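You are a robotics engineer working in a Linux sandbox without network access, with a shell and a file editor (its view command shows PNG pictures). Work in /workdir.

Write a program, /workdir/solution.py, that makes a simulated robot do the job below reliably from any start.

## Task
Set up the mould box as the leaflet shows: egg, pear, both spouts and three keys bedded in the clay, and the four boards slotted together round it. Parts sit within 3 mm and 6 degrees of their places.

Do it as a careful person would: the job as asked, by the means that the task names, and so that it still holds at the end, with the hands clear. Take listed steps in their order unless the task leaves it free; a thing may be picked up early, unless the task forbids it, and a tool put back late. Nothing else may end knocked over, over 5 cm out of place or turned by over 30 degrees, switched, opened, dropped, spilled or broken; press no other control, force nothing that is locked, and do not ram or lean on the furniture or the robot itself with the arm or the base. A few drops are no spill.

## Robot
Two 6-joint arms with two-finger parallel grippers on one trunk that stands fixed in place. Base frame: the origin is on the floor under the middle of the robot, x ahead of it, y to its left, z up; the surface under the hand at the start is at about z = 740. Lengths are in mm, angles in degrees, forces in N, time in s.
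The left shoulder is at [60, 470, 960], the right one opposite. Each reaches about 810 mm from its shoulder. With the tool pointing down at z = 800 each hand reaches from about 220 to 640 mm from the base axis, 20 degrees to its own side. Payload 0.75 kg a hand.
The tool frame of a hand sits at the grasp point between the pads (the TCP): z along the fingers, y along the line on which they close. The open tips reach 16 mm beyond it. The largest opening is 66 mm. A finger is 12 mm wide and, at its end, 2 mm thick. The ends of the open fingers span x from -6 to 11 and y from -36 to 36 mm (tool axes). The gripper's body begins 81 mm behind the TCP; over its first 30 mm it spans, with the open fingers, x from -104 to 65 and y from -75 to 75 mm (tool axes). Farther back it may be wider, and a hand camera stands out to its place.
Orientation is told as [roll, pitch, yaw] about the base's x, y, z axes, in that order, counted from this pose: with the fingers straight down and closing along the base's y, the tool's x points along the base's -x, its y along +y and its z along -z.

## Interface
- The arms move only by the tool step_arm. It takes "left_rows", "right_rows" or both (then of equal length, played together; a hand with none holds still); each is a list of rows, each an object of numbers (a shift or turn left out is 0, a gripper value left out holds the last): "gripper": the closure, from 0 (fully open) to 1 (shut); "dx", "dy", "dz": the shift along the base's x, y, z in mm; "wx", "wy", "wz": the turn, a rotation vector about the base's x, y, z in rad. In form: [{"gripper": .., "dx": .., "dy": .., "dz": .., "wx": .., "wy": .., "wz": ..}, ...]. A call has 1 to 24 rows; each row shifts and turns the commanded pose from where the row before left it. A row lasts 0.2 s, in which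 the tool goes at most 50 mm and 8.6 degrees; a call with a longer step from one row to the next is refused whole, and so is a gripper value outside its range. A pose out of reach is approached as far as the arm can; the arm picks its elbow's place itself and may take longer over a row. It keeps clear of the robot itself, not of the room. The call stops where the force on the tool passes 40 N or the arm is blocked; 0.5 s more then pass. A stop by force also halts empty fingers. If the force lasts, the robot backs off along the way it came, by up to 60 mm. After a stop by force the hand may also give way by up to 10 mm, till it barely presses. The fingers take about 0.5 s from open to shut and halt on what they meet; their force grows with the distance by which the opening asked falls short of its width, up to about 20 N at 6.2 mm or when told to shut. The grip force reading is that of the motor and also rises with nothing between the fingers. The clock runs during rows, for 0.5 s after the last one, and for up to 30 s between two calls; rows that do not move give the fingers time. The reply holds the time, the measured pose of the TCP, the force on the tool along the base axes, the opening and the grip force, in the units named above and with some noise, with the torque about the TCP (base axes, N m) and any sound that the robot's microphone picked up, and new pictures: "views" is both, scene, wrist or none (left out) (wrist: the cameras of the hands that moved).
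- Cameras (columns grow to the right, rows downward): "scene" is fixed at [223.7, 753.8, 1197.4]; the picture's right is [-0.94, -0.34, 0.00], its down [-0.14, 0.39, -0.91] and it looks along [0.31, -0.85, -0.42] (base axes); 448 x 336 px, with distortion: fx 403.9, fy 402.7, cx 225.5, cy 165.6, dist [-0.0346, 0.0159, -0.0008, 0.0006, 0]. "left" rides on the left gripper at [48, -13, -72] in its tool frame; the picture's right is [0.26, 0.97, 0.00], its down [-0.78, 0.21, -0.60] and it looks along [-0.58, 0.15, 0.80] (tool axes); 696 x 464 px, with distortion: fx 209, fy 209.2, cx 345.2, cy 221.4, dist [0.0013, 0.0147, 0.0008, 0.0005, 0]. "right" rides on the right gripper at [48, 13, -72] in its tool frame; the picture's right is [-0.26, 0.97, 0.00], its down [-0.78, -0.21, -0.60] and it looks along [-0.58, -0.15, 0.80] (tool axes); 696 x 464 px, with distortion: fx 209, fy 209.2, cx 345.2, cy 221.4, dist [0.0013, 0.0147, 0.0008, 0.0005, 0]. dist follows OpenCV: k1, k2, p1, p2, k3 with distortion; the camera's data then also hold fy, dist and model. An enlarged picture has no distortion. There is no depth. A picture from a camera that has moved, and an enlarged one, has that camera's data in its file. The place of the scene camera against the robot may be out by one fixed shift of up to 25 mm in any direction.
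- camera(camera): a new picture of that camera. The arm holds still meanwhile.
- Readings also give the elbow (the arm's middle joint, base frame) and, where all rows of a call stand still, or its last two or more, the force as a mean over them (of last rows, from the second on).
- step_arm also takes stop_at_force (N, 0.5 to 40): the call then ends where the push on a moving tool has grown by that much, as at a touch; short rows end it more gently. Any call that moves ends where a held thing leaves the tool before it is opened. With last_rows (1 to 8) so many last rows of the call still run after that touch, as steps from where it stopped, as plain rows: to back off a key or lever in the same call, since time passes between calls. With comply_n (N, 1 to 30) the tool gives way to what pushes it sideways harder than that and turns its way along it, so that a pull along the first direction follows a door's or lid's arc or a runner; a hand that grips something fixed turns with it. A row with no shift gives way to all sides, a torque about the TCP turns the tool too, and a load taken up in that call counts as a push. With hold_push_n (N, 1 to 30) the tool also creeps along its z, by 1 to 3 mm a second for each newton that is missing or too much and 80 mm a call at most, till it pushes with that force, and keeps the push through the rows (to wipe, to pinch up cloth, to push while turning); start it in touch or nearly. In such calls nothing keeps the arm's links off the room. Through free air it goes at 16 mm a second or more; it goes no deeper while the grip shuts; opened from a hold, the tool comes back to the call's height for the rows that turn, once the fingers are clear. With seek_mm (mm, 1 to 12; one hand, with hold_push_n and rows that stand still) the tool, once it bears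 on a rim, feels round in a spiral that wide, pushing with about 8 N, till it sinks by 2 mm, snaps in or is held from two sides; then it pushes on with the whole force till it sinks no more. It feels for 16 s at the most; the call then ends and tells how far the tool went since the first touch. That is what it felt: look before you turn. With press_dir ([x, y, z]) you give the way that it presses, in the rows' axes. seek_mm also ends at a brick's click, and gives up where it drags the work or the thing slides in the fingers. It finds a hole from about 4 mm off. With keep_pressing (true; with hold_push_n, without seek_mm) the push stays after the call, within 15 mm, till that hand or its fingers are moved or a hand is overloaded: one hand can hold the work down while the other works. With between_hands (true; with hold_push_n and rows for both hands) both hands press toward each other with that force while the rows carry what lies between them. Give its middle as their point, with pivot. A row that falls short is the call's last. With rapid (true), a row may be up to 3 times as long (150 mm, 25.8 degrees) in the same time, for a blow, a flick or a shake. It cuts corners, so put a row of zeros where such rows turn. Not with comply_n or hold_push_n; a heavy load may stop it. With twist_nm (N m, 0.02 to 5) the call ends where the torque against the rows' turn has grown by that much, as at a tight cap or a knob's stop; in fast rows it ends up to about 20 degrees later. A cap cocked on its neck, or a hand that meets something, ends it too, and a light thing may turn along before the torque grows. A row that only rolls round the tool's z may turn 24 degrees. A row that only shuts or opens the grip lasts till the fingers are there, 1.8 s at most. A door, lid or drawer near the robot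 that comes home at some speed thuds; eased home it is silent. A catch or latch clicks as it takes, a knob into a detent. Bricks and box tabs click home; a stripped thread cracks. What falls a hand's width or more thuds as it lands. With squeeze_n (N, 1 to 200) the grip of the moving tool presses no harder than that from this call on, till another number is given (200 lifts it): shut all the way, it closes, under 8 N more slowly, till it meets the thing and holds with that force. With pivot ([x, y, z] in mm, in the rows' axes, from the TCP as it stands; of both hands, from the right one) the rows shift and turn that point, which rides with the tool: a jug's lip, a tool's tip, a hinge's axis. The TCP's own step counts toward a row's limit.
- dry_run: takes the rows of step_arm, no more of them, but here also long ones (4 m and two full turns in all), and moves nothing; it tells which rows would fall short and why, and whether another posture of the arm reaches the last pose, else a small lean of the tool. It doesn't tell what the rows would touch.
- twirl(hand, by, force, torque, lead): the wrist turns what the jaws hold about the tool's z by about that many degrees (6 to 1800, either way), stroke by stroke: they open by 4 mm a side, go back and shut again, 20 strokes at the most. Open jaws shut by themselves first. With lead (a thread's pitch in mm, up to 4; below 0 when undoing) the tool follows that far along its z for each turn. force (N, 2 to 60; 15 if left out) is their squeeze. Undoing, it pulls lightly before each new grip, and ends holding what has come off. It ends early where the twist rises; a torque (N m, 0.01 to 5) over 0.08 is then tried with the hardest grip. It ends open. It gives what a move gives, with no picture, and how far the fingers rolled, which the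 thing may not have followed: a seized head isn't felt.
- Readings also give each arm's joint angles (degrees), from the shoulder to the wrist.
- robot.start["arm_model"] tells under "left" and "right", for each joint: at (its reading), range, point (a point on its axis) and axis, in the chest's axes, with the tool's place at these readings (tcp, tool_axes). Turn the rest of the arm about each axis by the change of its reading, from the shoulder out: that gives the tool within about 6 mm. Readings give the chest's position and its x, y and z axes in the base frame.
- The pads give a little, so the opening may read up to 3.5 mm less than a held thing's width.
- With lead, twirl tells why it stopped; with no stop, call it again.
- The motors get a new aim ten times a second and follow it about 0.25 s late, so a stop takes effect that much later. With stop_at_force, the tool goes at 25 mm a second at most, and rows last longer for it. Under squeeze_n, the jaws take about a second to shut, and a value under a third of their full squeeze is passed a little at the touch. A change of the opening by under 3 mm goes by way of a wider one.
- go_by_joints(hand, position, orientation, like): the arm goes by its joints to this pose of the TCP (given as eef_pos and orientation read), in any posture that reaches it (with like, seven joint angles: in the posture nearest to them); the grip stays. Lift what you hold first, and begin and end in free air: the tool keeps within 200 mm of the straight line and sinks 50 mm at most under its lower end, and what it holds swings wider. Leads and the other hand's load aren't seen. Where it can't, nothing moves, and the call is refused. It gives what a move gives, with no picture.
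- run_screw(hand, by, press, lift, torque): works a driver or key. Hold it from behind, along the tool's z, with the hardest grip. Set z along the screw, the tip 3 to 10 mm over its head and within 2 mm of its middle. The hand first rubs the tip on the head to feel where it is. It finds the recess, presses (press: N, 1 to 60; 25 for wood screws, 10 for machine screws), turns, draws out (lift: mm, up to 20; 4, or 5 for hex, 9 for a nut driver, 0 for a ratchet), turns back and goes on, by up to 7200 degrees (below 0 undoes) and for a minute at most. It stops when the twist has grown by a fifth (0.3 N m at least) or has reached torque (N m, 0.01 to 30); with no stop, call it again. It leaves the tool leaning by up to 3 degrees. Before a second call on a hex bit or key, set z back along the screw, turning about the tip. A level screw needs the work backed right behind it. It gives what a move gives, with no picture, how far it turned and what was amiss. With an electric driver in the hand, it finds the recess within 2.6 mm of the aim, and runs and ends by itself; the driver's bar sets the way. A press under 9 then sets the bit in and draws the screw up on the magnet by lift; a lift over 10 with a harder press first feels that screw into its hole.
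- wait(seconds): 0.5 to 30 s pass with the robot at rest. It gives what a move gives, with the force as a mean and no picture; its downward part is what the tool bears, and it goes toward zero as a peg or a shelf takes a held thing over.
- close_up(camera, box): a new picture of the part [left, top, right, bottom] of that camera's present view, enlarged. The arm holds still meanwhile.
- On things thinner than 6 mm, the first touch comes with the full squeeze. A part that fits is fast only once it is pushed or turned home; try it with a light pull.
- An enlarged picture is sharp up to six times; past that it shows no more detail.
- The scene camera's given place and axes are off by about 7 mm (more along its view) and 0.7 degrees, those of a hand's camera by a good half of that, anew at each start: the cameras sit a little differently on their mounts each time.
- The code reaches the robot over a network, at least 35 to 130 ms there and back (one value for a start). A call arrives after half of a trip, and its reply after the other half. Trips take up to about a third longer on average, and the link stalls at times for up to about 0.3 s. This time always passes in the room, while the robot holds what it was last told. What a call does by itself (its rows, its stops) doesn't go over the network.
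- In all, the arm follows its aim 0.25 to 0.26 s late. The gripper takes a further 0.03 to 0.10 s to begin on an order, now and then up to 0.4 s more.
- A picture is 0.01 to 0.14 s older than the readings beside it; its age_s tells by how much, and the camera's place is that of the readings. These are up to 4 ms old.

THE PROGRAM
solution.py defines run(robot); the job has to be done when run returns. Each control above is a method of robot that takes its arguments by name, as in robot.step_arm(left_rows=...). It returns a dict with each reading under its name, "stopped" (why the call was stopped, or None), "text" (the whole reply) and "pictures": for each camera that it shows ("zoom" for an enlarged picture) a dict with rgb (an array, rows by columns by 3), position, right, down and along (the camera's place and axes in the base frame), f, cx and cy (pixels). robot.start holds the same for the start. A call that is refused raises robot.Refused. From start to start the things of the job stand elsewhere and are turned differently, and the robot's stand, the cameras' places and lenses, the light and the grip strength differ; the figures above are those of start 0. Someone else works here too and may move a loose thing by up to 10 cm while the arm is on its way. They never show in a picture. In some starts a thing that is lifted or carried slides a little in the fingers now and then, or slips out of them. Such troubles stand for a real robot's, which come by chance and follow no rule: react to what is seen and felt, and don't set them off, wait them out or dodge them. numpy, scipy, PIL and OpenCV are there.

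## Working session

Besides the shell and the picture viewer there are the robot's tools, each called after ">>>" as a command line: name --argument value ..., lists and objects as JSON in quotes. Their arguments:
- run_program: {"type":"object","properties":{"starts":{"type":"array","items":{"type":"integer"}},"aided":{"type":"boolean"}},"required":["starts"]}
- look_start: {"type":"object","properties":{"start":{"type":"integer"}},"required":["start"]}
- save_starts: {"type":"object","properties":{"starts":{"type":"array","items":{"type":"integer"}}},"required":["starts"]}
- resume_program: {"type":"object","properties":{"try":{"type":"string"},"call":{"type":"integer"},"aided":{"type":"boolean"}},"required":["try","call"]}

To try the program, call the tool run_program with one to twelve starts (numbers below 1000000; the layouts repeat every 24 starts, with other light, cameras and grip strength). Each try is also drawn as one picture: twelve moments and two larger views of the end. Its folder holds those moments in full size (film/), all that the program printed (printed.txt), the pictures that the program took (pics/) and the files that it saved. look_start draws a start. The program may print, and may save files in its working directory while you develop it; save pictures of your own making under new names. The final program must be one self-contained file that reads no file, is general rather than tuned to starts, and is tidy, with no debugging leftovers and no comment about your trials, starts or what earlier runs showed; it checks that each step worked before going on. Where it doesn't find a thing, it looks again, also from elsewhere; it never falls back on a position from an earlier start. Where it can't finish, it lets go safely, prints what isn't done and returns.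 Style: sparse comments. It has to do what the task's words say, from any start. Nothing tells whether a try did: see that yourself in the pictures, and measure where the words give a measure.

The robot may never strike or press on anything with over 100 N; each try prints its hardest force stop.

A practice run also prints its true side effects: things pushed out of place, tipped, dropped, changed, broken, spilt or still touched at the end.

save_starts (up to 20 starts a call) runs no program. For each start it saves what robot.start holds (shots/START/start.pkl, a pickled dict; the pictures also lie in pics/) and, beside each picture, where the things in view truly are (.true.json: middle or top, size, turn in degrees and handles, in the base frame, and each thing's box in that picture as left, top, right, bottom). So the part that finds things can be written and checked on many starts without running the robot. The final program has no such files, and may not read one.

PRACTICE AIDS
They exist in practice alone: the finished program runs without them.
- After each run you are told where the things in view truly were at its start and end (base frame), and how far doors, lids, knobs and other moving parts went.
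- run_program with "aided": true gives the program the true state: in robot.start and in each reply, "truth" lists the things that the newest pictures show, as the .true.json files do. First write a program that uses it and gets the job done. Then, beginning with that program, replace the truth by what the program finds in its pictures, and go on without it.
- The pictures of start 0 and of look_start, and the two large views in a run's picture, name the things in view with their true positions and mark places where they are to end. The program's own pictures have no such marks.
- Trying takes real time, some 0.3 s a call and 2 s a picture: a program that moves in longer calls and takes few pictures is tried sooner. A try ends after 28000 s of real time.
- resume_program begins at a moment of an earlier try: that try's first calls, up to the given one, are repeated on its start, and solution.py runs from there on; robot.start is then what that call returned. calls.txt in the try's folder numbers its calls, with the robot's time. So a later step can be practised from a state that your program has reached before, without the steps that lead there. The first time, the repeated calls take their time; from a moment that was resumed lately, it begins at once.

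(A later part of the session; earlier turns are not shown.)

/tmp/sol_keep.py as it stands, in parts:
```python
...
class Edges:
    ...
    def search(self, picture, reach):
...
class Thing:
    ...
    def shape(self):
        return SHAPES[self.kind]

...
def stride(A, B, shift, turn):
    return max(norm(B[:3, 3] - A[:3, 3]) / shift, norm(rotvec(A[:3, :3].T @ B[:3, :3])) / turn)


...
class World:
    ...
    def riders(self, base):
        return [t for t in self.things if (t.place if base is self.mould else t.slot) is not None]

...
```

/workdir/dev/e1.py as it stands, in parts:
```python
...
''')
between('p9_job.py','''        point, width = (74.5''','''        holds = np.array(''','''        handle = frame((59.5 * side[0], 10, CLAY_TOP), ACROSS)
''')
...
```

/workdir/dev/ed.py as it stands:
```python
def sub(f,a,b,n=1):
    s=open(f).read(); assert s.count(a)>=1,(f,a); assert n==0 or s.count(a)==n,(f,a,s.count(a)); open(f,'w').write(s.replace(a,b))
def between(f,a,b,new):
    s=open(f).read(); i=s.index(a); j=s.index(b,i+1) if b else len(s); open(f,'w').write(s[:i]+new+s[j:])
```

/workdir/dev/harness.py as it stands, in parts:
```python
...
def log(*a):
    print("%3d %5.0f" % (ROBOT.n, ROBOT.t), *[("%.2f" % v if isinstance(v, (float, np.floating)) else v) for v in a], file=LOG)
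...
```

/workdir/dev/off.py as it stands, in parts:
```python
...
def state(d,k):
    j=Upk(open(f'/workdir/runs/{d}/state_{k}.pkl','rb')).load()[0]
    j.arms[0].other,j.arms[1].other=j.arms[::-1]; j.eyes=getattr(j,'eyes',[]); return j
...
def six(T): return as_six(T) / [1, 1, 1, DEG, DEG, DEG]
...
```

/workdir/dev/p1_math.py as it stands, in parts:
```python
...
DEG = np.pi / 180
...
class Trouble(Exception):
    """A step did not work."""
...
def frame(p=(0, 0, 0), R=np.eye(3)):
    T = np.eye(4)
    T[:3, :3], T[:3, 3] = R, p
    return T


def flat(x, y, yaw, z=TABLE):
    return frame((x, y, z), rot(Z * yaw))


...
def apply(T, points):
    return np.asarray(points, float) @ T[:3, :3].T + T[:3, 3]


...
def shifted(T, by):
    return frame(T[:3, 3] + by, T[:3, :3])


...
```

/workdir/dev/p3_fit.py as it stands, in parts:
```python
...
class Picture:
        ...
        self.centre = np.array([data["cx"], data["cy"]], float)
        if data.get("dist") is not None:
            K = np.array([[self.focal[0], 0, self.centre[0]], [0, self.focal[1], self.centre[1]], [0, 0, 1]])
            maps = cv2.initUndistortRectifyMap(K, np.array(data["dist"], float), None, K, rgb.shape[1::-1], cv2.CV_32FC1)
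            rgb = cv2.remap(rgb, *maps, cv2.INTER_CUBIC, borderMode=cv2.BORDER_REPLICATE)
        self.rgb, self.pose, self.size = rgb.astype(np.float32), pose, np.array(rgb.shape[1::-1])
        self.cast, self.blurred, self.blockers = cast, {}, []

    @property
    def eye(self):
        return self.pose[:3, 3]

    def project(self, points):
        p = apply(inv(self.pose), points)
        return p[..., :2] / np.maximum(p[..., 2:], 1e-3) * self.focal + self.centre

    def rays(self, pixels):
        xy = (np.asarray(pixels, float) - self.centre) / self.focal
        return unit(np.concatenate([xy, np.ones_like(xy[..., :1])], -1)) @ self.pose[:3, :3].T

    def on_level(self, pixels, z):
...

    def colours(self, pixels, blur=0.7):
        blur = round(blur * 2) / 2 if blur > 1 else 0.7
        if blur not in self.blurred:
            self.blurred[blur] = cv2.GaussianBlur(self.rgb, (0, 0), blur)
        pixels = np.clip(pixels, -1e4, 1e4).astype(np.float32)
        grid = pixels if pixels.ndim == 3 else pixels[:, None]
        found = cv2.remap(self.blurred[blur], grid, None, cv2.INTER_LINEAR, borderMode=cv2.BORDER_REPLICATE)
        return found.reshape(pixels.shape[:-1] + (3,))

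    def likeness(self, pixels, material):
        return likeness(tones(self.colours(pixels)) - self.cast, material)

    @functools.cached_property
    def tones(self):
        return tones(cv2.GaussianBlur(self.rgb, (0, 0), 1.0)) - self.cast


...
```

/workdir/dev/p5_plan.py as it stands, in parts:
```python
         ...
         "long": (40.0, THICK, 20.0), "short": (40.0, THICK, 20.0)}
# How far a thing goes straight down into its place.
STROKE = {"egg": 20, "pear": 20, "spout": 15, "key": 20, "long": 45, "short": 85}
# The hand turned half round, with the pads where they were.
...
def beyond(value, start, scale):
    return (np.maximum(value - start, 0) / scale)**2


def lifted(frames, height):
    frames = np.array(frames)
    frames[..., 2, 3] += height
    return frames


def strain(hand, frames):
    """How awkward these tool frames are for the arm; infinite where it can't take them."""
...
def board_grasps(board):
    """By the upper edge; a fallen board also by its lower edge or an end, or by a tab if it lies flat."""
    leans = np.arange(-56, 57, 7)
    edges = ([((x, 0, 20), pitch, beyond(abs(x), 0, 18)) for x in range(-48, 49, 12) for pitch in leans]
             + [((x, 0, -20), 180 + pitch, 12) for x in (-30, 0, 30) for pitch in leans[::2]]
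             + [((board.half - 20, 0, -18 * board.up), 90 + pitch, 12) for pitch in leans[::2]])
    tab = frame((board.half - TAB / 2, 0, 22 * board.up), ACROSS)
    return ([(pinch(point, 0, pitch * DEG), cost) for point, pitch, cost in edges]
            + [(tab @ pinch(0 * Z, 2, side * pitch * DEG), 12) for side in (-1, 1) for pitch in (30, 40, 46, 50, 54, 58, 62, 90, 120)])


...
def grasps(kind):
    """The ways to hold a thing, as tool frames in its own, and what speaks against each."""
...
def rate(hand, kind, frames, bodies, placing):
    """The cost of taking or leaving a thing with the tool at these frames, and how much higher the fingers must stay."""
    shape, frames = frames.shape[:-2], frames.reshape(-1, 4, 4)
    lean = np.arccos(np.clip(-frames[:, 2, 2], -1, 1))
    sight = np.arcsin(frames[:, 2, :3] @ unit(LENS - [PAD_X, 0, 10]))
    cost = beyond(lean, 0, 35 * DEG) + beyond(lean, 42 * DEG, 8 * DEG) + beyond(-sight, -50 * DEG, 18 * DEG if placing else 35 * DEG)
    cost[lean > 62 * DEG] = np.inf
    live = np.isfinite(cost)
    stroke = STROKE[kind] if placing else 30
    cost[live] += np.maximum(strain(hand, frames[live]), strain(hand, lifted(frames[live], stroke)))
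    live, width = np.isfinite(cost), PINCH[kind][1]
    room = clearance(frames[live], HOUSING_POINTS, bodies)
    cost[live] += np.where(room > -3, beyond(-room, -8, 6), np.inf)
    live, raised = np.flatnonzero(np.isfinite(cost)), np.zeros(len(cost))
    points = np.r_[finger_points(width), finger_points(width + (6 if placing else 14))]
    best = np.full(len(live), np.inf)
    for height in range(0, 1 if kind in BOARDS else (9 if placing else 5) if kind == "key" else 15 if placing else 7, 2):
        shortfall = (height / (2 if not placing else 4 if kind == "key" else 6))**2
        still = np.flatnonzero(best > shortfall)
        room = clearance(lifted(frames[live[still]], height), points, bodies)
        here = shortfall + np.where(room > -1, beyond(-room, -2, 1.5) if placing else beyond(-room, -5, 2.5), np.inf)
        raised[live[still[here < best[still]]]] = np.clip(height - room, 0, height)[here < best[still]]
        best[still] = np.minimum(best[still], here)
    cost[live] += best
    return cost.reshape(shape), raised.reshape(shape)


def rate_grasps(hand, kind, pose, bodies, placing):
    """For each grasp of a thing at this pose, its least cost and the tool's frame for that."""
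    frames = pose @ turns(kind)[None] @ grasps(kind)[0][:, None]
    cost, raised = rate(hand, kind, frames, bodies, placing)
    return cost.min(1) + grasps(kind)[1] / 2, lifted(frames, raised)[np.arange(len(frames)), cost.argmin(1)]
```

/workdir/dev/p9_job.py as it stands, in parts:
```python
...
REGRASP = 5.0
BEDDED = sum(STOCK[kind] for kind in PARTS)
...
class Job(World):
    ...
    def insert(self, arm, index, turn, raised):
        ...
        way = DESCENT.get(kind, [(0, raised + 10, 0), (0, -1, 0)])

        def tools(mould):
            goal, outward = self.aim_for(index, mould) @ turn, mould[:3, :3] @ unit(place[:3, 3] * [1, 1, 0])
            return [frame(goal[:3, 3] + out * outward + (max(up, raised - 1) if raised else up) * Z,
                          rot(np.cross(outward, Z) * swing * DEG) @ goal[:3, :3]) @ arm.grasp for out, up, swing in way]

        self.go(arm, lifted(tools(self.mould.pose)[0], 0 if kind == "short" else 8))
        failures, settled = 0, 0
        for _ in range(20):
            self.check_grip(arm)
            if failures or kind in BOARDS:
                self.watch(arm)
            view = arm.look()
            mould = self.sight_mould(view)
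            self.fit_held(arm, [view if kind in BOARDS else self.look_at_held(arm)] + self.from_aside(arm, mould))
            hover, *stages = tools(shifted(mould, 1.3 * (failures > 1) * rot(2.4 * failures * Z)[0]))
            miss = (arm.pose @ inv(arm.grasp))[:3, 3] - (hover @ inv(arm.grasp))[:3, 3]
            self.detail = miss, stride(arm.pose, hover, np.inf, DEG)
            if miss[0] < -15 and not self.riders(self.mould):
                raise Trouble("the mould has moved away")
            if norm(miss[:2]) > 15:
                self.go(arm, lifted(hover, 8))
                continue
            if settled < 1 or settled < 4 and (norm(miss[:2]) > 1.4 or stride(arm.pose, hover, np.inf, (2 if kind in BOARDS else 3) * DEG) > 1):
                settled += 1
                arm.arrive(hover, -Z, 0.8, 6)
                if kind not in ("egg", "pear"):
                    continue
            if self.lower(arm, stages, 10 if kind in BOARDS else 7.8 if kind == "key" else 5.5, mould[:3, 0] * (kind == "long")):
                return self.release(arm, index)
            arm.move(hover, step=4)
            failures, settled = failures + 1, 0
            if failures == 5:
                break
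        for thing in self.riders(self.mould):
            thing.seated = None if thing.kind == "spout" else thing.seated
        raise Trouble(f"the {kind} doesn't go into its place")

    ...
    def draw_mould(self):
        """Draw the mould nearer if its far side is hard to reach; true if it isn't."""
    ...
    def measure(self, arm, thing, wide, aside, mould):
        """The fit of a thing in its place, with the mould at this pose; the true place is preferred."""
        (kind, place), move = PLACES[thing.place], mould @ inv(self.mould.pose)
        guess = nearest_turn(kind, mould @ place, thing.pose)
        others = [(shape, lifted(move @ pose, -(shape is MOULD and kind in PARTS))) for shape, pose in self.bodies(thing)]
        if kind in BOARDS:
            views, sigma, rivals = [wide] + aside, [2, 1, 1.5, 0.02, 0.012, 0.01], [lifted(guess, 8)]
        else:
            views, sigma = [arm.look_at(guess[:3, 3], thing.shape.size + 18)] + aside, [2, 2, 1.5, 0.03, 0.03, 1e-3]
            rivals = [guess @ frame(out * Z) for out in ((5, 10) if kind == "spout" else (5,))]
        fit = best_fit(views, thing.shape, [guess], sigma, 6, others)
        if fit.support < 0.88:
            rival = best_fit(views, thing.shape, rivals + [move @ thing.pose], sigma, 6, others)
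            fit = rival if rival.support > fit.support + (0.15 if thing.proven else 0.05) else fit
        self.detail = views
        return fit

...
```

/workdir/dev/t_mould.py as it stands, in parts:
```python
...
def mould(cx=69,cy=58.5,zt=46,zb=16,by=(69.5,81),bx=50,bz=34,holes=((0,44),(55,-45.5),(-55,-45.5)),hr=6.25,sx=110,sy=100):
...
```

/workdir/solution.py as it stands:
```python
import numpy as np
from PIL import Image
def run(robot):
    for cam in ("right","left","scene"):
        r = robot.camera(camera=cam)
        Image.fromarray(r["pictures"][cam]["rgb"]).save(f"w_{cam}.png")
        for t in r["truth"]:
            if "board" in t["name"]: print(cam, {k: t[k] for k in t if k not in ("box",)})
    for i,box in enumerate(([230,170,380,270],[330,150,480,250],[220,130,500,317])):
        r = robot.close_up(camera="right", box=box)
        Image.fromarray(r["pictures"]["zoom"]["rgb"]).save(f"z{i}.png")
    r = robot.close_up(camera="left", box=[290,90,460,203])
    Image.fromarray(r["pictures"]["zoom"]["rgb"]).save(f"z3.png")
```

>>> resume_program --try "035_start108" --call 576 --aided true

```text
start 108: the program ran to its end; ended at 1000 s after 7 calls; force stops 0; side effects: mld short is still touched; picture: runs/036_start108/film.png
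truly, at the start (base frame, mm): mould board middle [367.0, -25.0, 763.0], turned -7.0 degrees; clay egg middle [362.0, -335.0, 759.0], turned 56.0 degrees; pouring spout middle [474.0, -308.0, 774.0], turned -88.0 degrees; clay pear middle [571.0, -428.0, 757.0], turned -89.0 degrees; pouring spout middle [478.0, -418.0, 774.0], turned -88.0 degrees; mould key middle [340.0, -175.0, 753.0], turned -91.0 degrees; mould key middle [489.0, -168.0, 753.0], turned 167.0 degrees; mould key middle [620.0, -66.0, 753.0], turned 15.0 degrees; long board middle [482.0, 202.0, 788.0], turned -100.0 degrees; short board middle [527.0, 194.0, 788.0], turned -100.0 degrees; long board middle [572.0, 186.0, 788.0], turned -100.0 degrees; short board middle [618.0, 179.0, 788.0], turned -100.0 degrees; model rest middle [461.0, -334.0, 755.0], turned -88.0 degrees; key block middle [555.0, -285.0, 748.0], turned -90.0 degrees; board rack middle [550.0, 190.0, 754.0], turned -100.0 degrees
truly, at the end (base frame, mm): mould board middle [367.0, -25.0, 763.0], turned -7.0 degrees; clay egg middle [337.0, -19.0, 786.0], turned -7.0 degrees; pouring spout middle [402.0, 16.0, 785.0], turned -7.0 degrees; clay pear middle [397.0, -28.0, 786.0], turned -7.0 degrees; pouring spout middle [342.0, 23.0, 785.0], turned -7.0 degrees; mould key middle [372.0, 19.0, 790.0], turned -83.0 degrees; mould key middle [415.0, -75.0, 790.0], turned 144.0 degrees; mould key middle [308.0, -62.0, 790.0], turned 77.0 degrees; long board middle [374.0, 38.0, 798.0], turned 173.0 degrees; short board middle [440.0, -34.0, 836.0], turned 83.0 degrees; long board middle [351.0, -87.0, 798.0], turned 173.0 degrees; short board middle [577.0, 185.0, 788.0], turned -100.0 degrees; board rack middle [509.0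, 197.0, 754.0], turned -100.0 degrees; key block middle [555.0, -285.0, 748.0], turned -90.0 degrees; model rest middle [461.0, -337.0, 755.0], turned -88.0 degrees; leaflet middle [806.0, -93.0, 873.0], turned -87.0 degrees
oot_top_z': [740.0, 786.0]}
right {'name': 'long board', 'centre': [374.0, 37.0, 798.0], 'size': [188.0, 9.0, 80.0], 'yaw': 173.0, 'tilt': 1, 'foot_top_z': [758.0, 838.0]}
right {'name': 'short board', 'centre': [440.0, -34.0, 836.0], 'size': [168.0, 9.0, 80.0], 'yaw': 83.0, 'tilt': 4, 'foot_top_z': [794.0, 878.0]}
right {'name': 'long board', 'centre': [351.0, -87.0, 798.0], 'size': [188.0, 9.0, 80.0], 'yaw': 173.0, 'tilt': 0, 'foot_top_z': [758.0, 838.0]}
right {'name': 'short board', 'centre': [577.0, 185.0, 788.0], 'size': [168.0, 9.0, 80.0], 'yaw': -100.0, 'tilt': 0, 'foot_top_z': [748.0, 828.0]}
right {'name': 'board rack', 'centre': [509.0, 197.0, 754.0], 'size': [80.0, 180.0, 28.0], 'yaw': -100.0, 'tilt': 0, 'foot_top_z': [740.0, 768.0]}
left {'name': 'mould board', 'centre': [367.0, -25.0, 763.0], 'size': [220.0, 200.0, 46.0], 'yaw': -7.0, 'tilt': 0, 'foot_top_z': [740.0, 786.0]}
left {'name': 'long board', 'centre': [374.0, 37.0, 798.0], 'size': [188.0, 9.0, 80.0], 'yaw': 173.0, 'tilt': 1, 'foot_top_z': [758.0, 838.0]}
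left {'name': 'short board', 'centre': [440.0, -34.0, 836.0], 'size': [168.0, 9.0, 80.0], 'yaw': 83.0, 'tilt': 4, 'foot_top_z': [794.0, 878.0]}
left {'name': 'long board', 'centre': [351.0, -87.0, 798.0], 'size': [188.0, 9.0, 80.0], 'yaw': 173.0, 'tilt': 0, 'foot_top_z': [758.0, 838.0]}
left {'name': 'short board', 'centre': [577.0, 185.0, 788.0], 'size': [168.0, 9.0, 80.0], 'yaw': -100.0, 'tilt': 0, 'foot_top_z': [748.0, 828.0]}
left {'name': 'board rack', 'centre': [509.0, 197.0, 754.0], 'size': [80.0, 180.0, 28.0], 'yaw': -100.0, 'tilt': 0, 'foot_top_z': [740.0, 768.0]}
scene {'name': 'mould board', 'centre': [367.0, -25.0, 763.0], 'size': [220.0, 200.0, 46.0], 'yaw': -7.0, 'tilt': 0, 'foot_top_z': [740.0, 786.0]}
scene {'name': 'long board', 'centre': [374.0, 38.0, 798.0], 'size': [188.0, 9.0, 80.0], 'yaw': 173.0, 'tilt': 1, 'foot_top_z': [758.0, 838.0]}
scene {'name': 'short board', 'centre': [440.0, -34.0, 836.0], 'size': [168.0, 9.0, 80.0], 'yaw': 83.0, 'tilt': 4, 'foot_top_z': [794.0, 878.0]}
scene {'name': 'long board', 'centre': [351.0, -87.0, 798.0], 'size': [188.0, 9.0, 80.0], 'yaw': 173.0, 'tilt': 0, 'foot_top_z': [758.0, 838.0]}
scene {'name': 'short board', 'centre': [577.0, 185.0, 788.0], 'size': [168.0, 9.0, 80.0], 'yaw': -100.0, 'tilt': 0, 'foot_top_z': [748.0, 828.0]}
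scene {'name': 'board rack', 'centre': [509.0, 197.0, 754.0], 'size': [80.0, 180.0, 28.0], 'yaw': -100.0, 'tilt': 0, 'foot_top_z': [740.0, 768.0]}
```

```bash
cd /workdir; cp /tmp/sol_keep.py solution.py; cat dev/t_draw2.py; cat dev/lib.py | head -40; cat dev/off.py; grep -h "held \(long\|short\) 2" -A1 runs/03[35]*/log.txt | grep -v "^--" | paste - - | grep truth | sed -E 's/.*held (long|short) 2 ([0-9.]+) .*est-true \[([^]]*)\].*/\1 \2 \3/' | awk '{e=sqrt($3*$3+$4*$4); b=int($2*20)/20; k=$1" "b; n[k]++; s[k]+=e; if(e>m[k])m[k]=e} END{for(k in n) print k, n[k], s[k]/n[k], m[k]}' | sort
```

```text
from off import *
class Stop(Exception): pass
for d in RUNS:
    j=state(d,'a'); print(d,six(j.mould.pose))
    def go(*a): raise Stop
    j.go=go
    import off
    L=[]
    off.log=lambda *a: L.append(a)
    try: print(' ->',j.draw_mould())
    except Stop: print(' -> draw')
    except Trouble as e: print(' ->',e)
    print('  ',[(a[2],round(a[3]),round(a[5],1)) for i,a in enumerate(L) if a[0]=='draw' and (i==0 or a[5]<L[i-1][5])],[a for a in L if a[0]=='hook'])
import sys,pickle,os,time; sys.path+=['/workdir','/workdir/dev']
for _p in ('p1_math','p2a_colour','p2_shapes','p3_fit','p4_things','p5_plan','p6_arm','p7_find'):
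    exec(compile(open(f'/workdir/dev/{_p}.py').read(),_p,'exec'))
from grid import grid
from cal import *
np.set_printoptions(precision=2,suppress=True,linewidth=170)
def camT(p): return frame(p['position'],np.c_[p['right'],p['down'],p['along']])
def pic(p,cast=None):
    T=camT(p); u,_,v=np.linalg.svd(T[:3,:3]); T[:3,:3]=u@v
    return Picture(p,T,colour_cast(p['rgb']) if cast is None else cast)
def draw(P,fits,im=None,s=1):
    im=P.rgb[...,::-1].clip(0,255).astype('u1').copy() if im is None else im
    if s!=1: im=cv2.resize(im,None,fx=s,fy=s,interpolation=cv2.INTER_CUBIC)
    for f in fits:
        if not hasattr(f,'detail'): continue
        pts,good=f.detail[:2]
        for uv,g in zip(P.project(pts),good):
            cv2.circle(im,(int(((uv[0]+.5)*s-.5)*4),int(((uv[1]+.5)*s-.5)*4)),5,(255,60,0) if g>.2 else (0,0,255),-1,cv2.LINE_AA,2)
    return im
def rectify(P,T,z,ext,s):
    a,b=np.meshgrid(np.arange(ext[0],ext[1],1/s),np.arange(ext[3],ext[2],-1/s))
    uv=P.project(apply(T,np.stack([a,b,0*a+z],-1))).astype('f4')
    return cv2.remap(P.rgb,uv,None,cv2.INTER_CUBIC),P.inside(uv)
import glob
def survey():
    out=[]
    for d in sorted(glob.glob('/workdir/runs/014_start*')):
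        s=int(d.split('start')[1]); L=pickle.load(open(d+'/log.pkl','rb')); out+=[(s,)+e for e in L[1:]]
    return out
def kept(*dirs):
    for d in dirs:
        for what,kind,n,vs,pose,mould,things in pickle.load(open(f'/workdir/runs/{d}/kept.pkl','rb')):
            views=[]
            for png,focal,centre,P,cast,gap,tool,arms in vs:
                v=Picture(dict(rgb=cv2.imdecode(png,1),f=focal[0],fy=focal[1],cx=centre[0],cy=centre[1]),P,cast)
                v.tool=tool; v.gap=gap
                v.blockers=[(fingers(gap),tool)] if gap is not None else [(s,T) for T,g in arms for s in (fingers(g),HOUSING_SHAPE)]
                views.append(v)
            yield d,what,kind,n,views,pose,mould,things
from lib import *
import io,types
def hunted(*a): pass
for _p in ('p8_world','p9_job'):
    exec(compile(open(f'/workdir/dev/{_p}.py').read(),_p,'exec'))
def log(*a): print(*a)
def overlay(*a): pass
class Upk(pickle.Unpickler):
    def persistent_load(s, k):
        return None if k == "ROBOT" else globals()[k[6:]] if k[:5] == "class" else {**SHAPES, "rest": MODEL_REST, "block": KEY_BLOCK, "stand": solid(((0,1),(0,1),(0,1))), "platform": PLATFORM[0]}[k[6:]]
    def find_class(s,m,n):
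        return globals()[n] if m in ('<run_path>','__main__') else super().find_class(m,n)
def state(d,k):
    j=Upk(open(f'/workdir/runs/{d}/state_{k}.pkl','rb')).load()[0]
    j.arms[0].other,j.arms[1].other=j.arms[::-1]; j.eyes=getattr(j,'eyes',[]); return j
def tool(T): return "at %s lean %.0f to %.0f camx %.0f" % (T[:3, 3], np.arccos(-T[2, 2]) / DEG, heading(T[:3, 2]) / DEG, heading(T[:3, 0]) / DEG)
def six(T): return as_six(T) / [1, 1, 1, DEG, DEG, DEG]
def world(mould,things):
    w=Job.__new__(Job); w.mould=Thing('mould',mould); w.rack=None; w.arms=[]; w.fixtures=[PLATFORM]; w.things=[]
    for k,p,pl in things:
        t=Thing(k,p); t.place=pl; t.seated=pl is not None; w.things.append(t)
    return w
RUNS=['025_start%d'%s for s in (25,26,30,37,41,42,46,47)]
long 0.5 7 2.65522 3.02655
long 0.55 5 2.18769 2.60768
long 0.6 34 2.10888 3.32415
long 0.65 41 1.86556 3.43657
long 0.7 95 1.25367 3.66742
long 0.75 45 1.18879 2.30868
long 0.8 19 0.860353 1.48661
long 0.85 14 1.13785 2.23607
long 0.9 10 0.929549 1.52971
long 0.95 2 0.566228 0.632456
short 0.6 8 9.32408 11.0635
short 0.65 3 10.0649 10.5224
short 0.7 1 4.90306 4.90306
short 0.75 8 1.43408 2.70185
short 0.8 12 1.25449 2.60768
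short 0.85 32 0.984746 2.26716
short 0.9 47 1.85777 3.45254
short 0.95 10 1.43162 2.22036
```

```bash
cd /workdir; ./L 035_start117 "plan|lower|set |TROUBLE|hunt|slid|held|deliv|pressed|arrive|watch" 385 545 220 | grep -v "^[0-9]* [0-9]* set [0-6] " | head -70; echo; ./L 035_start110 "plan|lower|set |TROUBLE|held|deliv|arrive|watch" 375 400 220; echo;  ./L 035_start113 "plan|lower|set |TROUBLE|held|deliv|arrive|watch" 100 135 220; echo;  ./L 035_start114 "plan|lower|set |TROUBLE|held|deliv|arrive|watch|draw" 60 85 220
```

```text
391 632 arrive True [ 0.1 0.5 -0.8] way [-1. 1. 1. -1. -1. 1.] trim [0.03, -0.09, 0.13, 0.09, -0.04, -0.13]
395 637 held long 1 0.81 251.45 gap 8.20 at [-2.1 -0.1 33.1] axis [0.238, -0.002, -0.971] shift [ 0.1 -0.2 -1.6 0.1 0. -0.2] one [0.4 0.4 1. ] 0.12
395 637 delivery station 0 of 1 raised 0.00 at [468.9 54.7 830.6] lean 14 to 4 camx 3
396 641 TROUBLE the left arm stopped: stopped in row 15 (left hand): the held thing left the tool; the commanded pose is now the measured one
400 644 hunt first long
403 648 hunt long 2 0.91 1106.49 [509.6 249.3 790. ] y [-0.41, 0.17, -0.9] z [-0.78, 0.45, 0.44] truth [[487.0, -68.0, 798.0], 0), [509.0, 255.0, 783.0], 65)]
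403 648 === plan 8 long left cost 26.23 27 at [451.1 184.4 818.5] lean 14 to -41 camx 152
408 668 arrive True [ 0. 1.2 -2.9] [-0.6 0.6 -0.9] way [ 1. 1. -1. 1. -1. -1.] trim [-0.02, -0.16, 0.27, -0.08, -0.15, 0.09]
412 675 held long 1 0.82 404.33 gap 15.10 at [-11.2 85.8 31.2] axis [0.764, -0.0, -0.645] shift [-0.1 -0.6 0.7 -0.2 -0.6 0.2] one [-0.1 -0.1 0.1] 0.04
412 675 delivery station 3 of 27 raised 0.00 at [304.3 143.1 808.7] lean 50 to 90 camx 90
415 682 held long 1 0.81 470.08 gap 15.10 at [-10.6 85. 37.5] axis [0.693, 0.019, -0.721] shift [-1.4 -0.2 2.5 1.6 6. 0. ] one [-0.1 -0. 0.1] 0.11
416 685 arrive True [ 0.9 0.6 -0.6] way [-1. 1. 1. -1. -1. -1.] trim [0.12, -0.17, 0.1, 0.15, -0.05, -0.03]
418 688 lower True miss None [-0.1 -0.4 -1.1] [-0.1 -0.3 3.7] F [-0.6 0.5 6.2]
421 693 === plan 8 long left cost 0.58 1 at [383.5 160.5 814.8] lean 14 to 0 camx 0
425 702 arrive True [-0.1 -0.6 -0.5] way [ 1. 1. 1. 1. -1. -1.] trim [0.04, -0.04, -0.07, -0.15, 0.21, 0.09]
429 713 held long 1 0.92 284.10 gap 8.80 at [-2.2 -0.3 33.9] axis [0.235, -0.0, -0.972] shift [-0.6 -0.3 -0.7 0.2 0.1 -0.2] one [-0.3 0.1 0.5] 0.05
429 713 delivery station 0 of 1 raised 0.00 at [469. 54.6 831.4] lean 14 to 3 camx 3
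432 722 watch 4.01 337.88 [ 12.9 361.5 -250.6] at [ 468.9 -274.1 1000.7] lean 15 to 60 camx -74
434 722 held long 2 0.92 1146.80 gap 8.80 at [-2.4 -0.1 34.4] axis [0.24, 0.001, -0.971] shift [-0. 0.2 0.6 0.1 -0.3 -0.1] one [-0.8 0.4 1.8] 0.52
435 725 arrive True [ 0.6 -0.1 -0.7] way [-1. 1. 1. 1. -1. -1.] trim [0.15, 0.01, -0.13, -0.18, 0.2, 0.25]
437 725 held long 2 0.91 1146.87 gap 8.80 at [-2.5 -0.1 34.5] axis [0.24, 0.002, -0.971] shift [-0.2 0.2 0.7 0.1 -0.3 -0.1] one [-0.4 0.4 1.4] 0.52
445 737 lower True miss ([0.2, -0.3, -0.7], (0.23538291695431338)) [-0.1 0.8 -0.5] [-0.1 0.4 -0.7] [ 0.1 0. -1.2] [ 0.4 -0.3 -1.1] [-0.9 -2.1 -1.5] [-1.2 -1.4 -1.8] [-1.9 -0.7 -0.1] [-2.1 0.1 0.5] F [ 0.3 -0.7 4.3]
450 741 set 8 long True 0.84 off [-0.5 -0.2 0.1] turn 0.49 2
450 741 === plan 9 short left cost 0.72 1 at [472.9 269.8 821.9] lean 21 to -118 camx -118
456 758 arrive True [ 0.5 0.3 -0.3] way [-1. 1. 1. -1. -1. 1.] trim [0.04, -0.2, 0.04, 0.07, 0.26, -0.11]
460 764 held short 1 0.83 278.80 gap 8.10 at [-3.5 -0.5 33.1] axis [0.362, 0.013, -0.932] shift [ 0.7 -0.2 0.1 0.5 -0.1 -0.1] one [-0.2 -0.4 0.3] 0.50
460 764 delivery station 0 of 1 raised 0.00 at [404.6 -4.6 830.1] lean 21 to -89 camx -87
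463 778 watch 4.74 279.75 [ 319.5 169.6 -250.6] at [ 184.5 -152.7 1012.9] lean 15 to 0 camx -134
465 778 held short 2 0.89 1026.32 gap 8.10 at [-2.7 -0.4 30.6] axis [0.364, 0.0, -0.931] shift [ 0.9 -0.2 -2.5 -0.6 -0.1 -0.5] one [ 0.1 -0.2 -1.5] 0.78
467 783 arrive True [ 1.5 -0.6 -0.9] [-0.7 0.3 -1.3] way [-1. 1. 1. -1. -1. 1.] trim [0.04, -0.22, 0.04, -0.22, 0.45, -0.03]
469 783 held short 2 0.89 1026.57 gap 8.10 at [-2.8 -0.4 30.6] axis [0.364, -0.001, -0.932] shift [ 0.8 -0.2 -2.5 -0.7 -0.1 -0.5] one [ 0.1 -0.3 -1.5] 0.74
481 803 lower True miss ([-0.8, 0. , -1.1], (0.2647268202135173)) [0.3 0.3 1. ] [ 1.2 0.3 -0.4] [0.6 0.9 0.3] [0.5 1.2 0.8] [0.9 0.8 0.5] [0.2 0.4 0.3] [-0.4 0.1 0. ] [-0.5 -0.2 -0.4] [ 0.1 -0.9 -1.5] [-0.6 -0.4 -2.3] [ 
486 808 set 9 short True 0.84 off [0.3 0.3 0.4] turn 0.27 2
486 808 === plan 10 short left cost 10.71 27 at [543.3 212.7 821.8] lean 42 to 62 camx -118
492 826 arrive True [ 1.6 -1.1 -0.3] [-0.3 -0.5 -0.3] way [ 1. 1. 1. 1. -1. -1.] trim [-0.02, -0.08, 0.26, 0.38, 0.25, 0.0]
496 832 held short 1 0.84 270.83 gap 8.10 at [15.3 -0.2 27.8] axis [-0.681, 0.014, -0.732] shift [ 0. 0.1 -2.4 0.3 0.6 -0.6] one [-0.1 -0. -0.1] 0.09
496 832 delivery station 17 of 27 raised 0.00 at [ 343.2 -124.3 810.8] lean 43 to -30 camx 149
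499 839 held short 1 0.89 271.53 gap 8.10 at [15.2 0. 28. ] axis [-0.681, 0.014, -0.732] shift [-0.1 0.2 0.2 0.1 -0. 0.1] one [ 0.1 0. -0. ] 0.10
501 843 arrive True [ 0.1 1.6 -4.1] [ 1.1 -0.9 0.1] way [-1. 1. 1. 1. -1. -1.] trim [0.05, -0.55, 0.43, 0.26, -0.08, -0.14]
503 846 lower True miss None [-1. 0.6 0.5] [-1. 0.9 2.9] F [-0.4 1.1 2.2]
506 851 === plan 10 short left cost 9.80 24 at [ 349.5 -128. 808.4] lean 49 to -30 camx -30
511 868 TROUBLE something is in the left hand's way
511 868 === plan 10 short left cost 10.38 24 at [ 342.6 -123.3 814.1] lean 42 to -30 camx 150
517 887 arrive True [-3.5 1.9 1.4] [-0.9 0.5 0.3] way [ 1. 1. -1. -1. -1. 1.] trim [0.72, 1.3, -1.14, 0.07, -0.43, 0.26]
521 894 held short 1 0.84 273.37 gap 8.10 at [16.6 0.1 31. ] axis [-0.673, 0.011, -0.739] shift [ 0.7 0.3 -0.7 0.4 0.6 -0.5] one [ 0. 0.1 -0.2] 0.12
521 894 delivery station 0 of 24 raised 0.00 at [551.2 4.9 832.1] lean 42 to -86 camx 93
524 905 watch 3.94 342.63 [ 346.4 62. -264.1] at [ 224.5 -58.1 1029.1] lean 15 to -30 camx -149
526 905 held short 2 0.88 969.20 gap 8.10 at [16. 0.2 32.1] axis [-0.668, 0.019, -0.744] shift [-0.4 0.4 0.9 0.6 -0.5 -0. ] one [-0.7 1.3 0.5] 0.65
532 919 arrive False [-6. 3.7 -2.9] [-7.5 4. -5.8] [-7.4 4.2 -6.1] [-7.4 5.8 -2.4] way [ 1. -1. 1. -1. -1. 1.] trim [0.31, 2.0, -2.0, 0.29, 1.9, -1.11]
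534 919 held short 2 0.91 963.48 gap 8.10 at [15.3 0.5 31.1] axis [-0.674, -0.006, -0.738] shift [-1.3 0.1 0. -0.1 0.1 1.3] one [-0.7 1.3 -1.1] 1.09
538 928 TROUBLE something is in the left hand's way
538 928 delivery station 5 of 26 raised 0.00 at [374.1 161.3 813.3] lean 42 to -150 camx 31
542 939 held short 1 0.89 292.07 gap 8.10 at [22.1 -0.1 35.8] axis [-0.68, 0.009, -0.733] shift [ 5.3 -0.2 4.8 -0.2 0.5 -0. ] one [ 0.2 0. -0.5] 0.39
545 946 arrive True [ 3.5 -1. 1.2] [ 1.8 -1. 1.9] [ 1.1 -0.2 1.2] way [ 1. 1. 1. -1. -1. 1.] trim [0.0, -0.2, -0.09, -0.21, 0.05, 0.01]

378 608 set 7 long True 0.66 off [0.7 0.2 1.2] turn 0.41 2
378 608 === plan 8 long left cost 7.93 1 at [363.8 151.2 818. ] lean 42 to 70 camx 70
386 631 arrive True [-0.8 -0.9 -2.1] [ 0.1 -1.3 -0.5] way [ 1. -1. 1. 1. -1. -1.] trim [-0.15, -0.2, 0.11, -0.11, 0.04, -0.24]
390 637 held long 1 0.98 159.72 gap 8.20 at [18.9 0.2 53.4] axis [0.668, -0.012, -0.744] shift [ 1.3 -0.1 -1.6 -0.6 0. -0.3] one [ 0. -0. 0.6] 0.85
390 637 delivery station 0 of 1 raised 0.00 at [537.6 -5. 825.1] lean 42 to -79 camx -80
390 637 TROUBLE no clear way for the left hand
391 640 delivery station 10 of 23 raised 0.00 at [485.8 269.7 807.1] lean 42 to -89 camx -91
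395 654 held long 1 0.93 276.52 gap 8.20 at [18.3 -0.3 53.2] axis [0.675, 0.0, -0.738] shift [-0.3 -0.3 -0.3 0.5 -0.5 0.5] one [0.1 0.5 0.2] 0.02
396 657 arrive True [-0.1 0.1 -1.3] way [ 1. 1. 1. -1. -1. 1.] trim [-0.08, -0.38, 0.34, -0.07, -0.26, 0.02]
398 660 lower True miss None [ 0.5 0.7 -2. ] [-0.4 -0.8 3.9] F [-4.8 1.3 8.7]

102 196 set 0 egg True 0.89 off [ 0.1 -0.2 1.1] turn 1.10 2
102 196 === plan 1 pear right cost 7.36 1 at [ 583.5 -422.3 772.7] lean 33 to -105 camx -164
107 209 arrive True [-0.9 0.2 -1.4] way [-1. -1. 1. -1. -1. 1.] trim [0.03, -0.33, 0.5, 0.05, -0.16, -0.09]
111 216 held pear 1 0.88 217.59 gap 40.30 at [-9.2 0.1 7.8] axis [1.0, 0.01, -0.005] shift [ 0.7 0.2 -2.7 0. 0.4 0.5] one [-0. 0. 0.] 0.08
111 216 delivery station 0 of 1 raised 10.83 at [ 531.7 -105.3 793.8] lean 6 to 94 camx 2
116 224 held pear 2 0.70 341.47 gap 40.30 at [-9.6 -0.1 8.7] axis [0.999, 0.022, -0.048] shift [-0.2 -0. 0.3 -0. 2.5 0.7] one [ 0.4 -0.3 0.9] 1.88
118 230 arrive True [-0.4 -0.8 -2.3] [-0.3 -0.2 -0.9] way [ 1. 1. 1. 1. -1. -1.] trim [0.03, 0.4, -0.94, 0.01, 0.59, -0.14]
120 233 lower True miss ([-2. , -1.1, 6.1], (2.703527803626496)) [ 0.1 0. -0.2] [-0.3 0.1 2.1] F [1.1 0.4 0.3]
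122 236 TROUBLE a pose is out of the right arm's reach
127 240 set 1 pear True 0.87 off [0.8 0.3 0.3] turn 0.60 2
127 240 === plan 2 spout right cost 4.36 1 at [ 511.3 -300.4 787.4] lean 20 to -11 camx 1
132 250 arrive True [ 0.4 2.1 -0.8] [ 0.1 -0.4 -1. ] way [-1. 1. -1. -1. -1. 1.] trim [-0.02, -0.07, 0.16, -0.03, 0.09, 0.0]

 62 130 arrive True [ 0.1 -1.8 -1.7] [-0.4 -1. -0.1] way [ 1. 1. 1. 1. -1. -1.] trim [0.12, 0.19, -0.48, -0.09, 0.45, 0.15]
 66 136 held egg 1 0.95 134.05 gap 38.60 at [ 8.4 0.2 13.3] axis [-0.971, 0.019, -0.238] shift [ 0.1 0.3 0.7 0. 0.2 -1.1] one [-0. 0. 0.] 0.12
 66 136 delivery station 0 of 1 raised 5.87 at [424.7 36.6 796.9] lean 14 to 83 camx 90
 71 145 held egg 2 0.96 190.09 gap 38.60 at [ 7.9 0.2 13. ] axis [-0.999, -0.027, -0.038] shift [-0.4 -0.3 0.8 -0.2 11.6 2.7] one [0.1 0. 0.3] 0.41
 71 145 TROUBLE a pose is out of the right arm's reach
 71 145 delivery station 28 of 36 raised 0.00 at [ 382. -224.3 773.6] lean 15 to -91 camx 92
 74 151 held egg 1 0.90 129.78 gap 38.60 at [ 8. 0.4 12.8] axis [-0.999, -0.018, -0.035] shift [ 0.1 0.2 -0.2 0. 0.1 -0.5] one [0. 0. 0.] 0.10
 77 158 arrive True [-2.3 1.2 -0.9] [-0.3 2.2 0.2] [ 0.3 1.2 -0.5] way [-1. 1. 1. -1. -1. 1.] trim [-0.01, -0.35, 0.15, 0.11, -0.03, -0.28]
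 79 161 lower False miss None [ 0.3 -0.5 0.9] [-0.1 0.1 5. ] F [-0.8 -1.6 8.4]
 84 169 draw mould 0 0.00 0 0.81
 84 169 draw mould 38 0.00 8 0.81
 84 169 draw mould 38 -20.00 6 0.81
 84 169 draw mould 38 20.00 10 0.81
 84 169 draw mould 80 0.00 13 0.81
 84 169 draw mould 80 -20.00 11 0.81
 84 169 draw mould 80 20.00 15 0.81
 84 169 draw mould 120 0.00 46 0.81
 84 169 draw mould 120 -20.00 44 0.81
 84 169 draw mould 120 20.00 48 0.81
 84 169 === plan 0 egg right cost 3.40 1 at [ 382.2 -228.4 771.2] lean 4 to 90 camx 90
```

```bash
cd /workdir; cat > dev/t_fail.py <<'EOF'
import glob,sys,re,collections
C=collections.defaultdict(collections.Counter)
for pat in sys.argv[1:]:
  for f in sorted(glob.glob(f'/workdir/runs/{pat}_start*/log.txt')):
    kind=None;n=0
    for l in open(f):
        m=re.search(r'=== plan (\d+) (\w+)',l)
        if m: kind=m[2];n=0
        if 'lower False miss (' in l: n+=1
        if 'lower True miss (' in l: C[kind][n]+=1;n=0
        if "doesn't go into" in l: C[kind]['gave up']+=1;n=0
for k,c in C.items(): print(k,dict(c))
EOF
python3 dev/t_fail.py 033 035; python3 dev/t_fail.py 035; grep -n "\.rgb\|\.tones\|blurred" dev/p[0-9]*.py dev/harness.py | cut -c1-170; cat dev/p2a_colour.py | head -30
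```

```text
egg {0: 20}
pear {0: 20}
spout {0: 40}
key {0: 54, 1: 5}
long {0: 31, 2: 2, 'gave up': 12, 1: 1}
short {0: 33, 'gave up': 3, 4: 1}
egg {0: 11}
pear {0: 11}
spout {0: 22}
key {0: 30, 1: 3}
long {0: 21, 2: 1}
short {'gave up': 3, 4: 1, 0: 21}
dev/p3_fit.py:16:        self.rgb, self.pose, self.size = rgb.astype(np.float32), pose, np.array(rgb.shape[1::-1])
dev/p3_fit.py:17:        self.cast, self.blurred, self.blockers = cast, {}, []
dev/p3_fit.py:40:        if blur not in self.blurred:
dev/p3_fit.py:41:            self.blurred[blur] = cv2.GaussianBlur(self.rgb, (0, 0), blur)
dev/p3_fit.py:44:        found = cv2.remap(self.blurred[blur], grid, None, cv2.INTER_LINEAR, borderMode=cv2.BORDER_REPLICATE)
dev/p3_fit.py:52:        return tones(cv2.GaussianBlur(self.rgb, (0, 0), 1.0)) - self.cast
dev/p7_find.py:76:    core = cv2.distanceTransform(np.uint8(likeness(view.tones, "table") < 0.5), cv2.DIST_L2, 5) > 1.6 * radius
dev/p7_find.py:84:    mask = np.uint8(likeness(view.tones, MATERIALS[shape.material]) > 0.45)
dev/p7_find.py:121:    like = likeness(view.tones[::3, ::3], material)
dev/p7_find.py:131:    known, brightness = behind(bodies, 2), view.tones[::3, ::3, 2]
dev/harness.py:22:    im = P.rgb[..., ::-1].clip(0, 255).astype("u1").copy()
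dev/harness.py:71:    KEPT.append((what, kind, ROBOT.n, [(cv2.imencode(".png", v.rgb.clip(0, 255).astype("u1"))[1], v.focal, v.centre, v.pose, v.cast, getattr(v, "gap", N
dev/harness.py:75:    pack = lambda views: [(cv2.imencode(".png", v.rgb.clip(0, 255).astype("u1"))[1], v.focal, v.centre, v.pose, v.cast, v.gap, v.tool) for v in views]


# ------------------------------------------------------------------ colours

# For warmth, greenness and brightness: from, to, and how softly the range ends.
COLOURS = {
    "clay": ((0.36, 0.85, 0.1), (-0.3, -0.02, 0.05), (30, 999, 12)),
    "wood": ((0.27, 0.72, 0.08), (0.02, 0.28, 0.05), (35, 999, 12)),
    "slate": ((-0.09, 0.09, 0.06), (-0.12, 0.07, 0.06), (45, 999, 15)),
    "white": ((-0.13, 0.17, 0.06), (-0.08, 0.15, 0.06), (85, 999, 20)),
    "red": ((0.6, 9, 0.15), (-9, -0.42, 0.08), (35, 999, 12)),
    "yellow": ((0.88, 9, 0.12), (0.32, 9, 0.08), (45, 999, 15)),
    "green": ((-0.18, 0.2, 0.1), (0.54, 9, 0.07), (22, 999, 10)),
    "table": ((-0.08, 0.1, 0.06), (0.22, 0.43, 0.05), (35, 999, 12)),
    "black": ((-0.2, 0.25, 0.1), (-0.2, 0.14, 0.08), (0, 85, 25)),
}
MATERIALS, NEUTRAL = list(COLOURS), ("slate", "white", "black")


def tones(rgb):
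    """Warmth and greenness, which shade and exposure hardly change, and brightness."""
    r, g, b = np.moveaxis(np.log(np.maximum(rgb, 0) + 8) + 0.2 * (rgb / 255)**4, -1, 0)
    return np.stack([r - b, 2 * g - r - b, rgb.max(-1)], -1)


def colour_cast(rgb):
    """A camera's cast, from the green table top in its picture."""
    found = tones(cv2.blur(np.float32(rgb), (5, 5))[::3, ::3].reshape(-1, 3))
    table = found[(found[:, 1] > 0.22) & (found[:, 1] < 0.5) & (abs(found[:, 0]) < 0.3) & (found[:, 2] > 70)]
    if len(table) < 300:
```

```bash
cd /workdir; cat > /tmp/e.py <<'EOF'
from ed import *
f='p3_fit.py'
sub(f,'''        self.rgb, self.pose, self.size = rgb.astype(np.float32), pose, np.array(rgb.shape[1::-1])
        self.cast, self.blurred, self.blockers = cast, {}, []
''','''        self.rgb, self.pose, self.size = rgb, pose, np.array(rgb.shape[1::-1])
        self.cast, self.blockers = cast, []
''')
sub(f,'''    def colours(self, pixels, blur=0.7):
        blur = round(blur * 2) / 2 if blur > 1 else 0.7
        if blur not in self.blurred:
            self.blurred[blur] = cv2.GaussianBlur(self.rgb, (0, 0), blur)
''','''    @functools.lru_cache(maxsize=8)
    def blurred(self, blur):
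        return cv2.GaussianBlur(np.float32(self.rgb), (0, 0), blur)

    def colours(self, pixels, blur=0.7):
        blur = round(blur * 2) / 2 if blur > 1 else 0.7
''')
sub(f,'cv2.remap(self.blurred[blur], grid','cv2.remap(self.blurred(blur), grid')
sub(f,'''    @functools.cached_property
    def tones(self):
        return tones(cv2.GaussianBlur(self.rgb, (0, 0), 1.0)) - self.cast
''','''    @property
    @functools.lru_cache(maxsize=3)
    def tones(self):
        return tones(self.blurred(1.0)) - np.float32(self.cast)
''')
f='p5_plan.py'
sub(f,'''# How far a thing goes straight down into its place.
STROKE = {"egg": 20, "pear": 20, "spout": 15, "key": 20, "long": 45, "short": 85}''','''# From how far beyond and above its place a thing comes down.
STROKE = {"egg": (0, 0, 20), "pear": (0, 0, 20), "spout": (0, 0, 15), "key": (0, 0, 20), "long": (11, 0, 56), "short": (0, 0, 88)}''')
sub(f,'''    stroke = STROKE[kind] if placing else 30
    cost[live] += np.maximum(strain(hand, frames[live]), strain(hand, lifted(frames[live], stroke)))''','''    stroke = frame(STROKE[kind] if placing else 30 * Z)
    cost[live] += np.maximum(strain(hand, frames[live]), strain(hand, stroke @ frames[live]))''')
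sub(f,'''    """By the upper edge; a fallen board also by its lower edge or an end, or by a tab if it lies flat."""''','''    """By the upper edge, best in the middle; a fallen board also by its lower edge or an end, or by a tab if it lies flat."""''')
sub(f,'beyond(abs(x), 0, 18)) for x in range(-48, 49, 12) for pitch in leans]','beyond(abs(x), 0, 8)) for x in (-36, -24, -14, -7, 0, 7, 14, 24, 36) for pitch in leans]')
f='p9_job.py'
sub(f,'''            if failures == 5:
                break
        for thing in self.riders(self.mould):
            thing.seated = None if thing.kind == "spout" else thing.seated
''','''            if failures == (3 if kind in BOARDS else 5):
                break
        for thing in self.riders(self.mould):
            if thing.kind in ("spout", "long"):
                thing.seated, thing.proven = None, False
''')
sub(f,'''        failures, settled = 0, 0
''','''        failures, settled, planned = 0, 0, arm.grasp
''')
sub(f,'''            hover, *stages = tools(shifted(mould,''','''            if kind in BOARDS and stride(arm.grasp, planned, np.inf, 13 * DEG) > 1:
                raise Trouble(f"the {kind} has turned in the fingers")
            hover, *stages = tools(shifted(mould,''')
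sub(f,'''[2, 1, 1.5, 0.02, 0.012, 0.01], [lifted(guess, 8)]''','''[2, 1, 1.5, 0.02, 0.012, 0.01], [guess @ frame(step) for step in (8 * Z, 7 * X, -7 * X)]''')
EOF
cd dev; PYTHONPATH=. python3 /tmp/e.py; cd ..; grep -n "def frame" -A8 dev/p1_math.py; grep -n "NAMES\b" dev/p*.py | head -3; cat > dev/t_draw3.py <<'EOF'
from off import *
import off,glob
if len(sys.argv)>1: exec(sys.argv[1])
L=[]
off.log=lambda *a: L.append(a)
seen=set()
for d in sorted(glob.glob('/workdir/runs/03[35]_start*/state_a.pkl')):
    d=d.split('/')[-2]; n=int(d.split('start')[1])%24
    if n in seen: continue
    seen.add(n)
    j=state(d,'a'); m0=j.mould.pose
    side = min((X, -X, Y, -Y), key=lambda side: j.mould.pose[0, :3] @ side)
    def detail(shift):
        pose, taker = shifted(j.mould.pose, shift), j.arms[0]
        bodies = [(MOULD, pose), PLATFORM]; out=[]
        for kind, place in PLACES[BEDDED:]:
            c=[rate_grasps(arm.hand, kind, pose @ place, bodies, True)[0]+ REGRASP * (arm is not taker) for arm in j.arms]
            c=np.array(c); a,g=np.unravel_index(c.argmin(),c.shape); G=grasps(kind)[0][g]
            out.append("%s %.1f x%.0f"%("LR"[a],c.min(),abs(apply(G,[PAD_X,0,TIP])[0])))
            bodies.append((BOARDS[kind], pose @ place))
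        return out
    got=[]
    bd=j.best_draw
    def spy(*a):
        got.append(bd(*a)); raise Trouble("x")
    j.best_draw=spy
    try: j.draw_mould()
    except Trouble: pass
    print(n,six(m0)[[0,1,5]].round(),'draw',got[0][:2].round(),detail(got[0]),flush=True)
EOF
cd dev; time python3 t_draw3.py
```

```text
41:def frame(p=(0, 0, 0), R=np.eye(3)):
42-    T = np.eye(4)
43-    T[:3, :3], T[:3, 3] = R, p
44-    return T
45-
46-
47-def flat(x, y, yaw, z=TABLE):
48-    return frame((x, y, z), rot(Z * yaw))
49-
4 [514. -72.  82.] draw [0. 0.] ['L 2.7 x0', 'R 6.9 x0', 'L 2.2 x0', 'R 5.1 x0']
5 [509.   1. -88.] draw [-38.  -1.] ['L 3.2 x7', 'L 0.4 x0', 'R 5.2 x0', 'L 0.2 x0']
7 [ 463. -108.  -91.] draw [0. 0.] ['R 5.6 x0', 'L 1.6 x0', 'R 5.0 x0', 'L 3.2 x0']
8 [357.  45. 101.] draw [0. 0.] ['L 0.0 x0', 'L 0.0 x0', 'L 0.0 x0', 'L 1.6 x0']
10 [497.  62. -95.] draw [0. 0.] ['L 4.5 x7', 'L 0.1 x0', 'L 1.8 x0', 'L 0.1 x0']
11 [509.  16. -96.] draw [0. 0.] ['L 7.2 x86', 'L 0.5 x0', 'R 5.8 x0', 'L 0.4 x0']
0 [491.   1. -93.] draw [0. 0.] ['L 6.9 x86', 'L 0.4 x0', 'R 5.4 x0', 'L 0.4 x0']
1 [551.  -2.  10.] draw [-79. -15.] ['L 0.6 x0', 'R 5.2 x0', 'L 3.5 x7', 'L 0.4 x0']
3 [521.  15. -95.] draw [0. 0.] ['L 7.3 x86', 'L 0.7 x0', 'R 6.0 x0', 'L 0.5 x0']
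12 [362. -27.  -7.] draw [0. 0.] ['L 0.0 x0', 'L 4.6 x0', 'L 1.1 x0', 'L 0.0 x0']
13 [569. -56. -93.] draw [-38.   2.] ['L 10.6 x86', 'L 2.2 x0', 'R 5.3 x0', 'L 2.3 x0']
14 [532. -52. 102.] draw [-38.   6.] ['L 1.0 x0', 'L 4.9 x7', 'L 1.6 x0', 'R 5.2 x0']
15 [431. -26.  89.] draw [0. 0.] ['L 0.2 x0', 'L 2.2 x0', 'L 0.2 x0', 'R 5.0 x0']
16 [501.   4.  -4.] draw [-35.  15.] ['L 0.2 x0', 'L 2.5 x0', 'L 5.1 x7', 'L 0.1 x0']
17 [603. -54. -88.] draw [-74. -29.] ['R 11.4 x7', 'L 3.3 x7', 'R 5.2 x0', 'L 6.3 x14']
18 [ 395.   50. -179.] draw [0. 0.] ['L 0.6 x0', 'L 0.0 x0', 'L 0.0 x0', 'L 0.4 x0']
19 [561. -60. -13.] draw [-37.   8.] ['L 1.5 x0', 'R 5.4 x0', 'R 8.7 x7', 'L 2.6 x0']
20 [ 554.   66. -170.] draw [-37.   7.] ['L 4.5 x7', 'L 0.2 x0', 'L 0.2 x0', 'L 2.8 x0']
21 [ 508.    3. -176.] draw [-38.  -3.] ['R 5.4 x0', 'L 0.3 x0', 'L 0.3 x0', 'L 4.1 x7']
real	0m31.360s
user	0m21.742s
sys	0m1.143s
```

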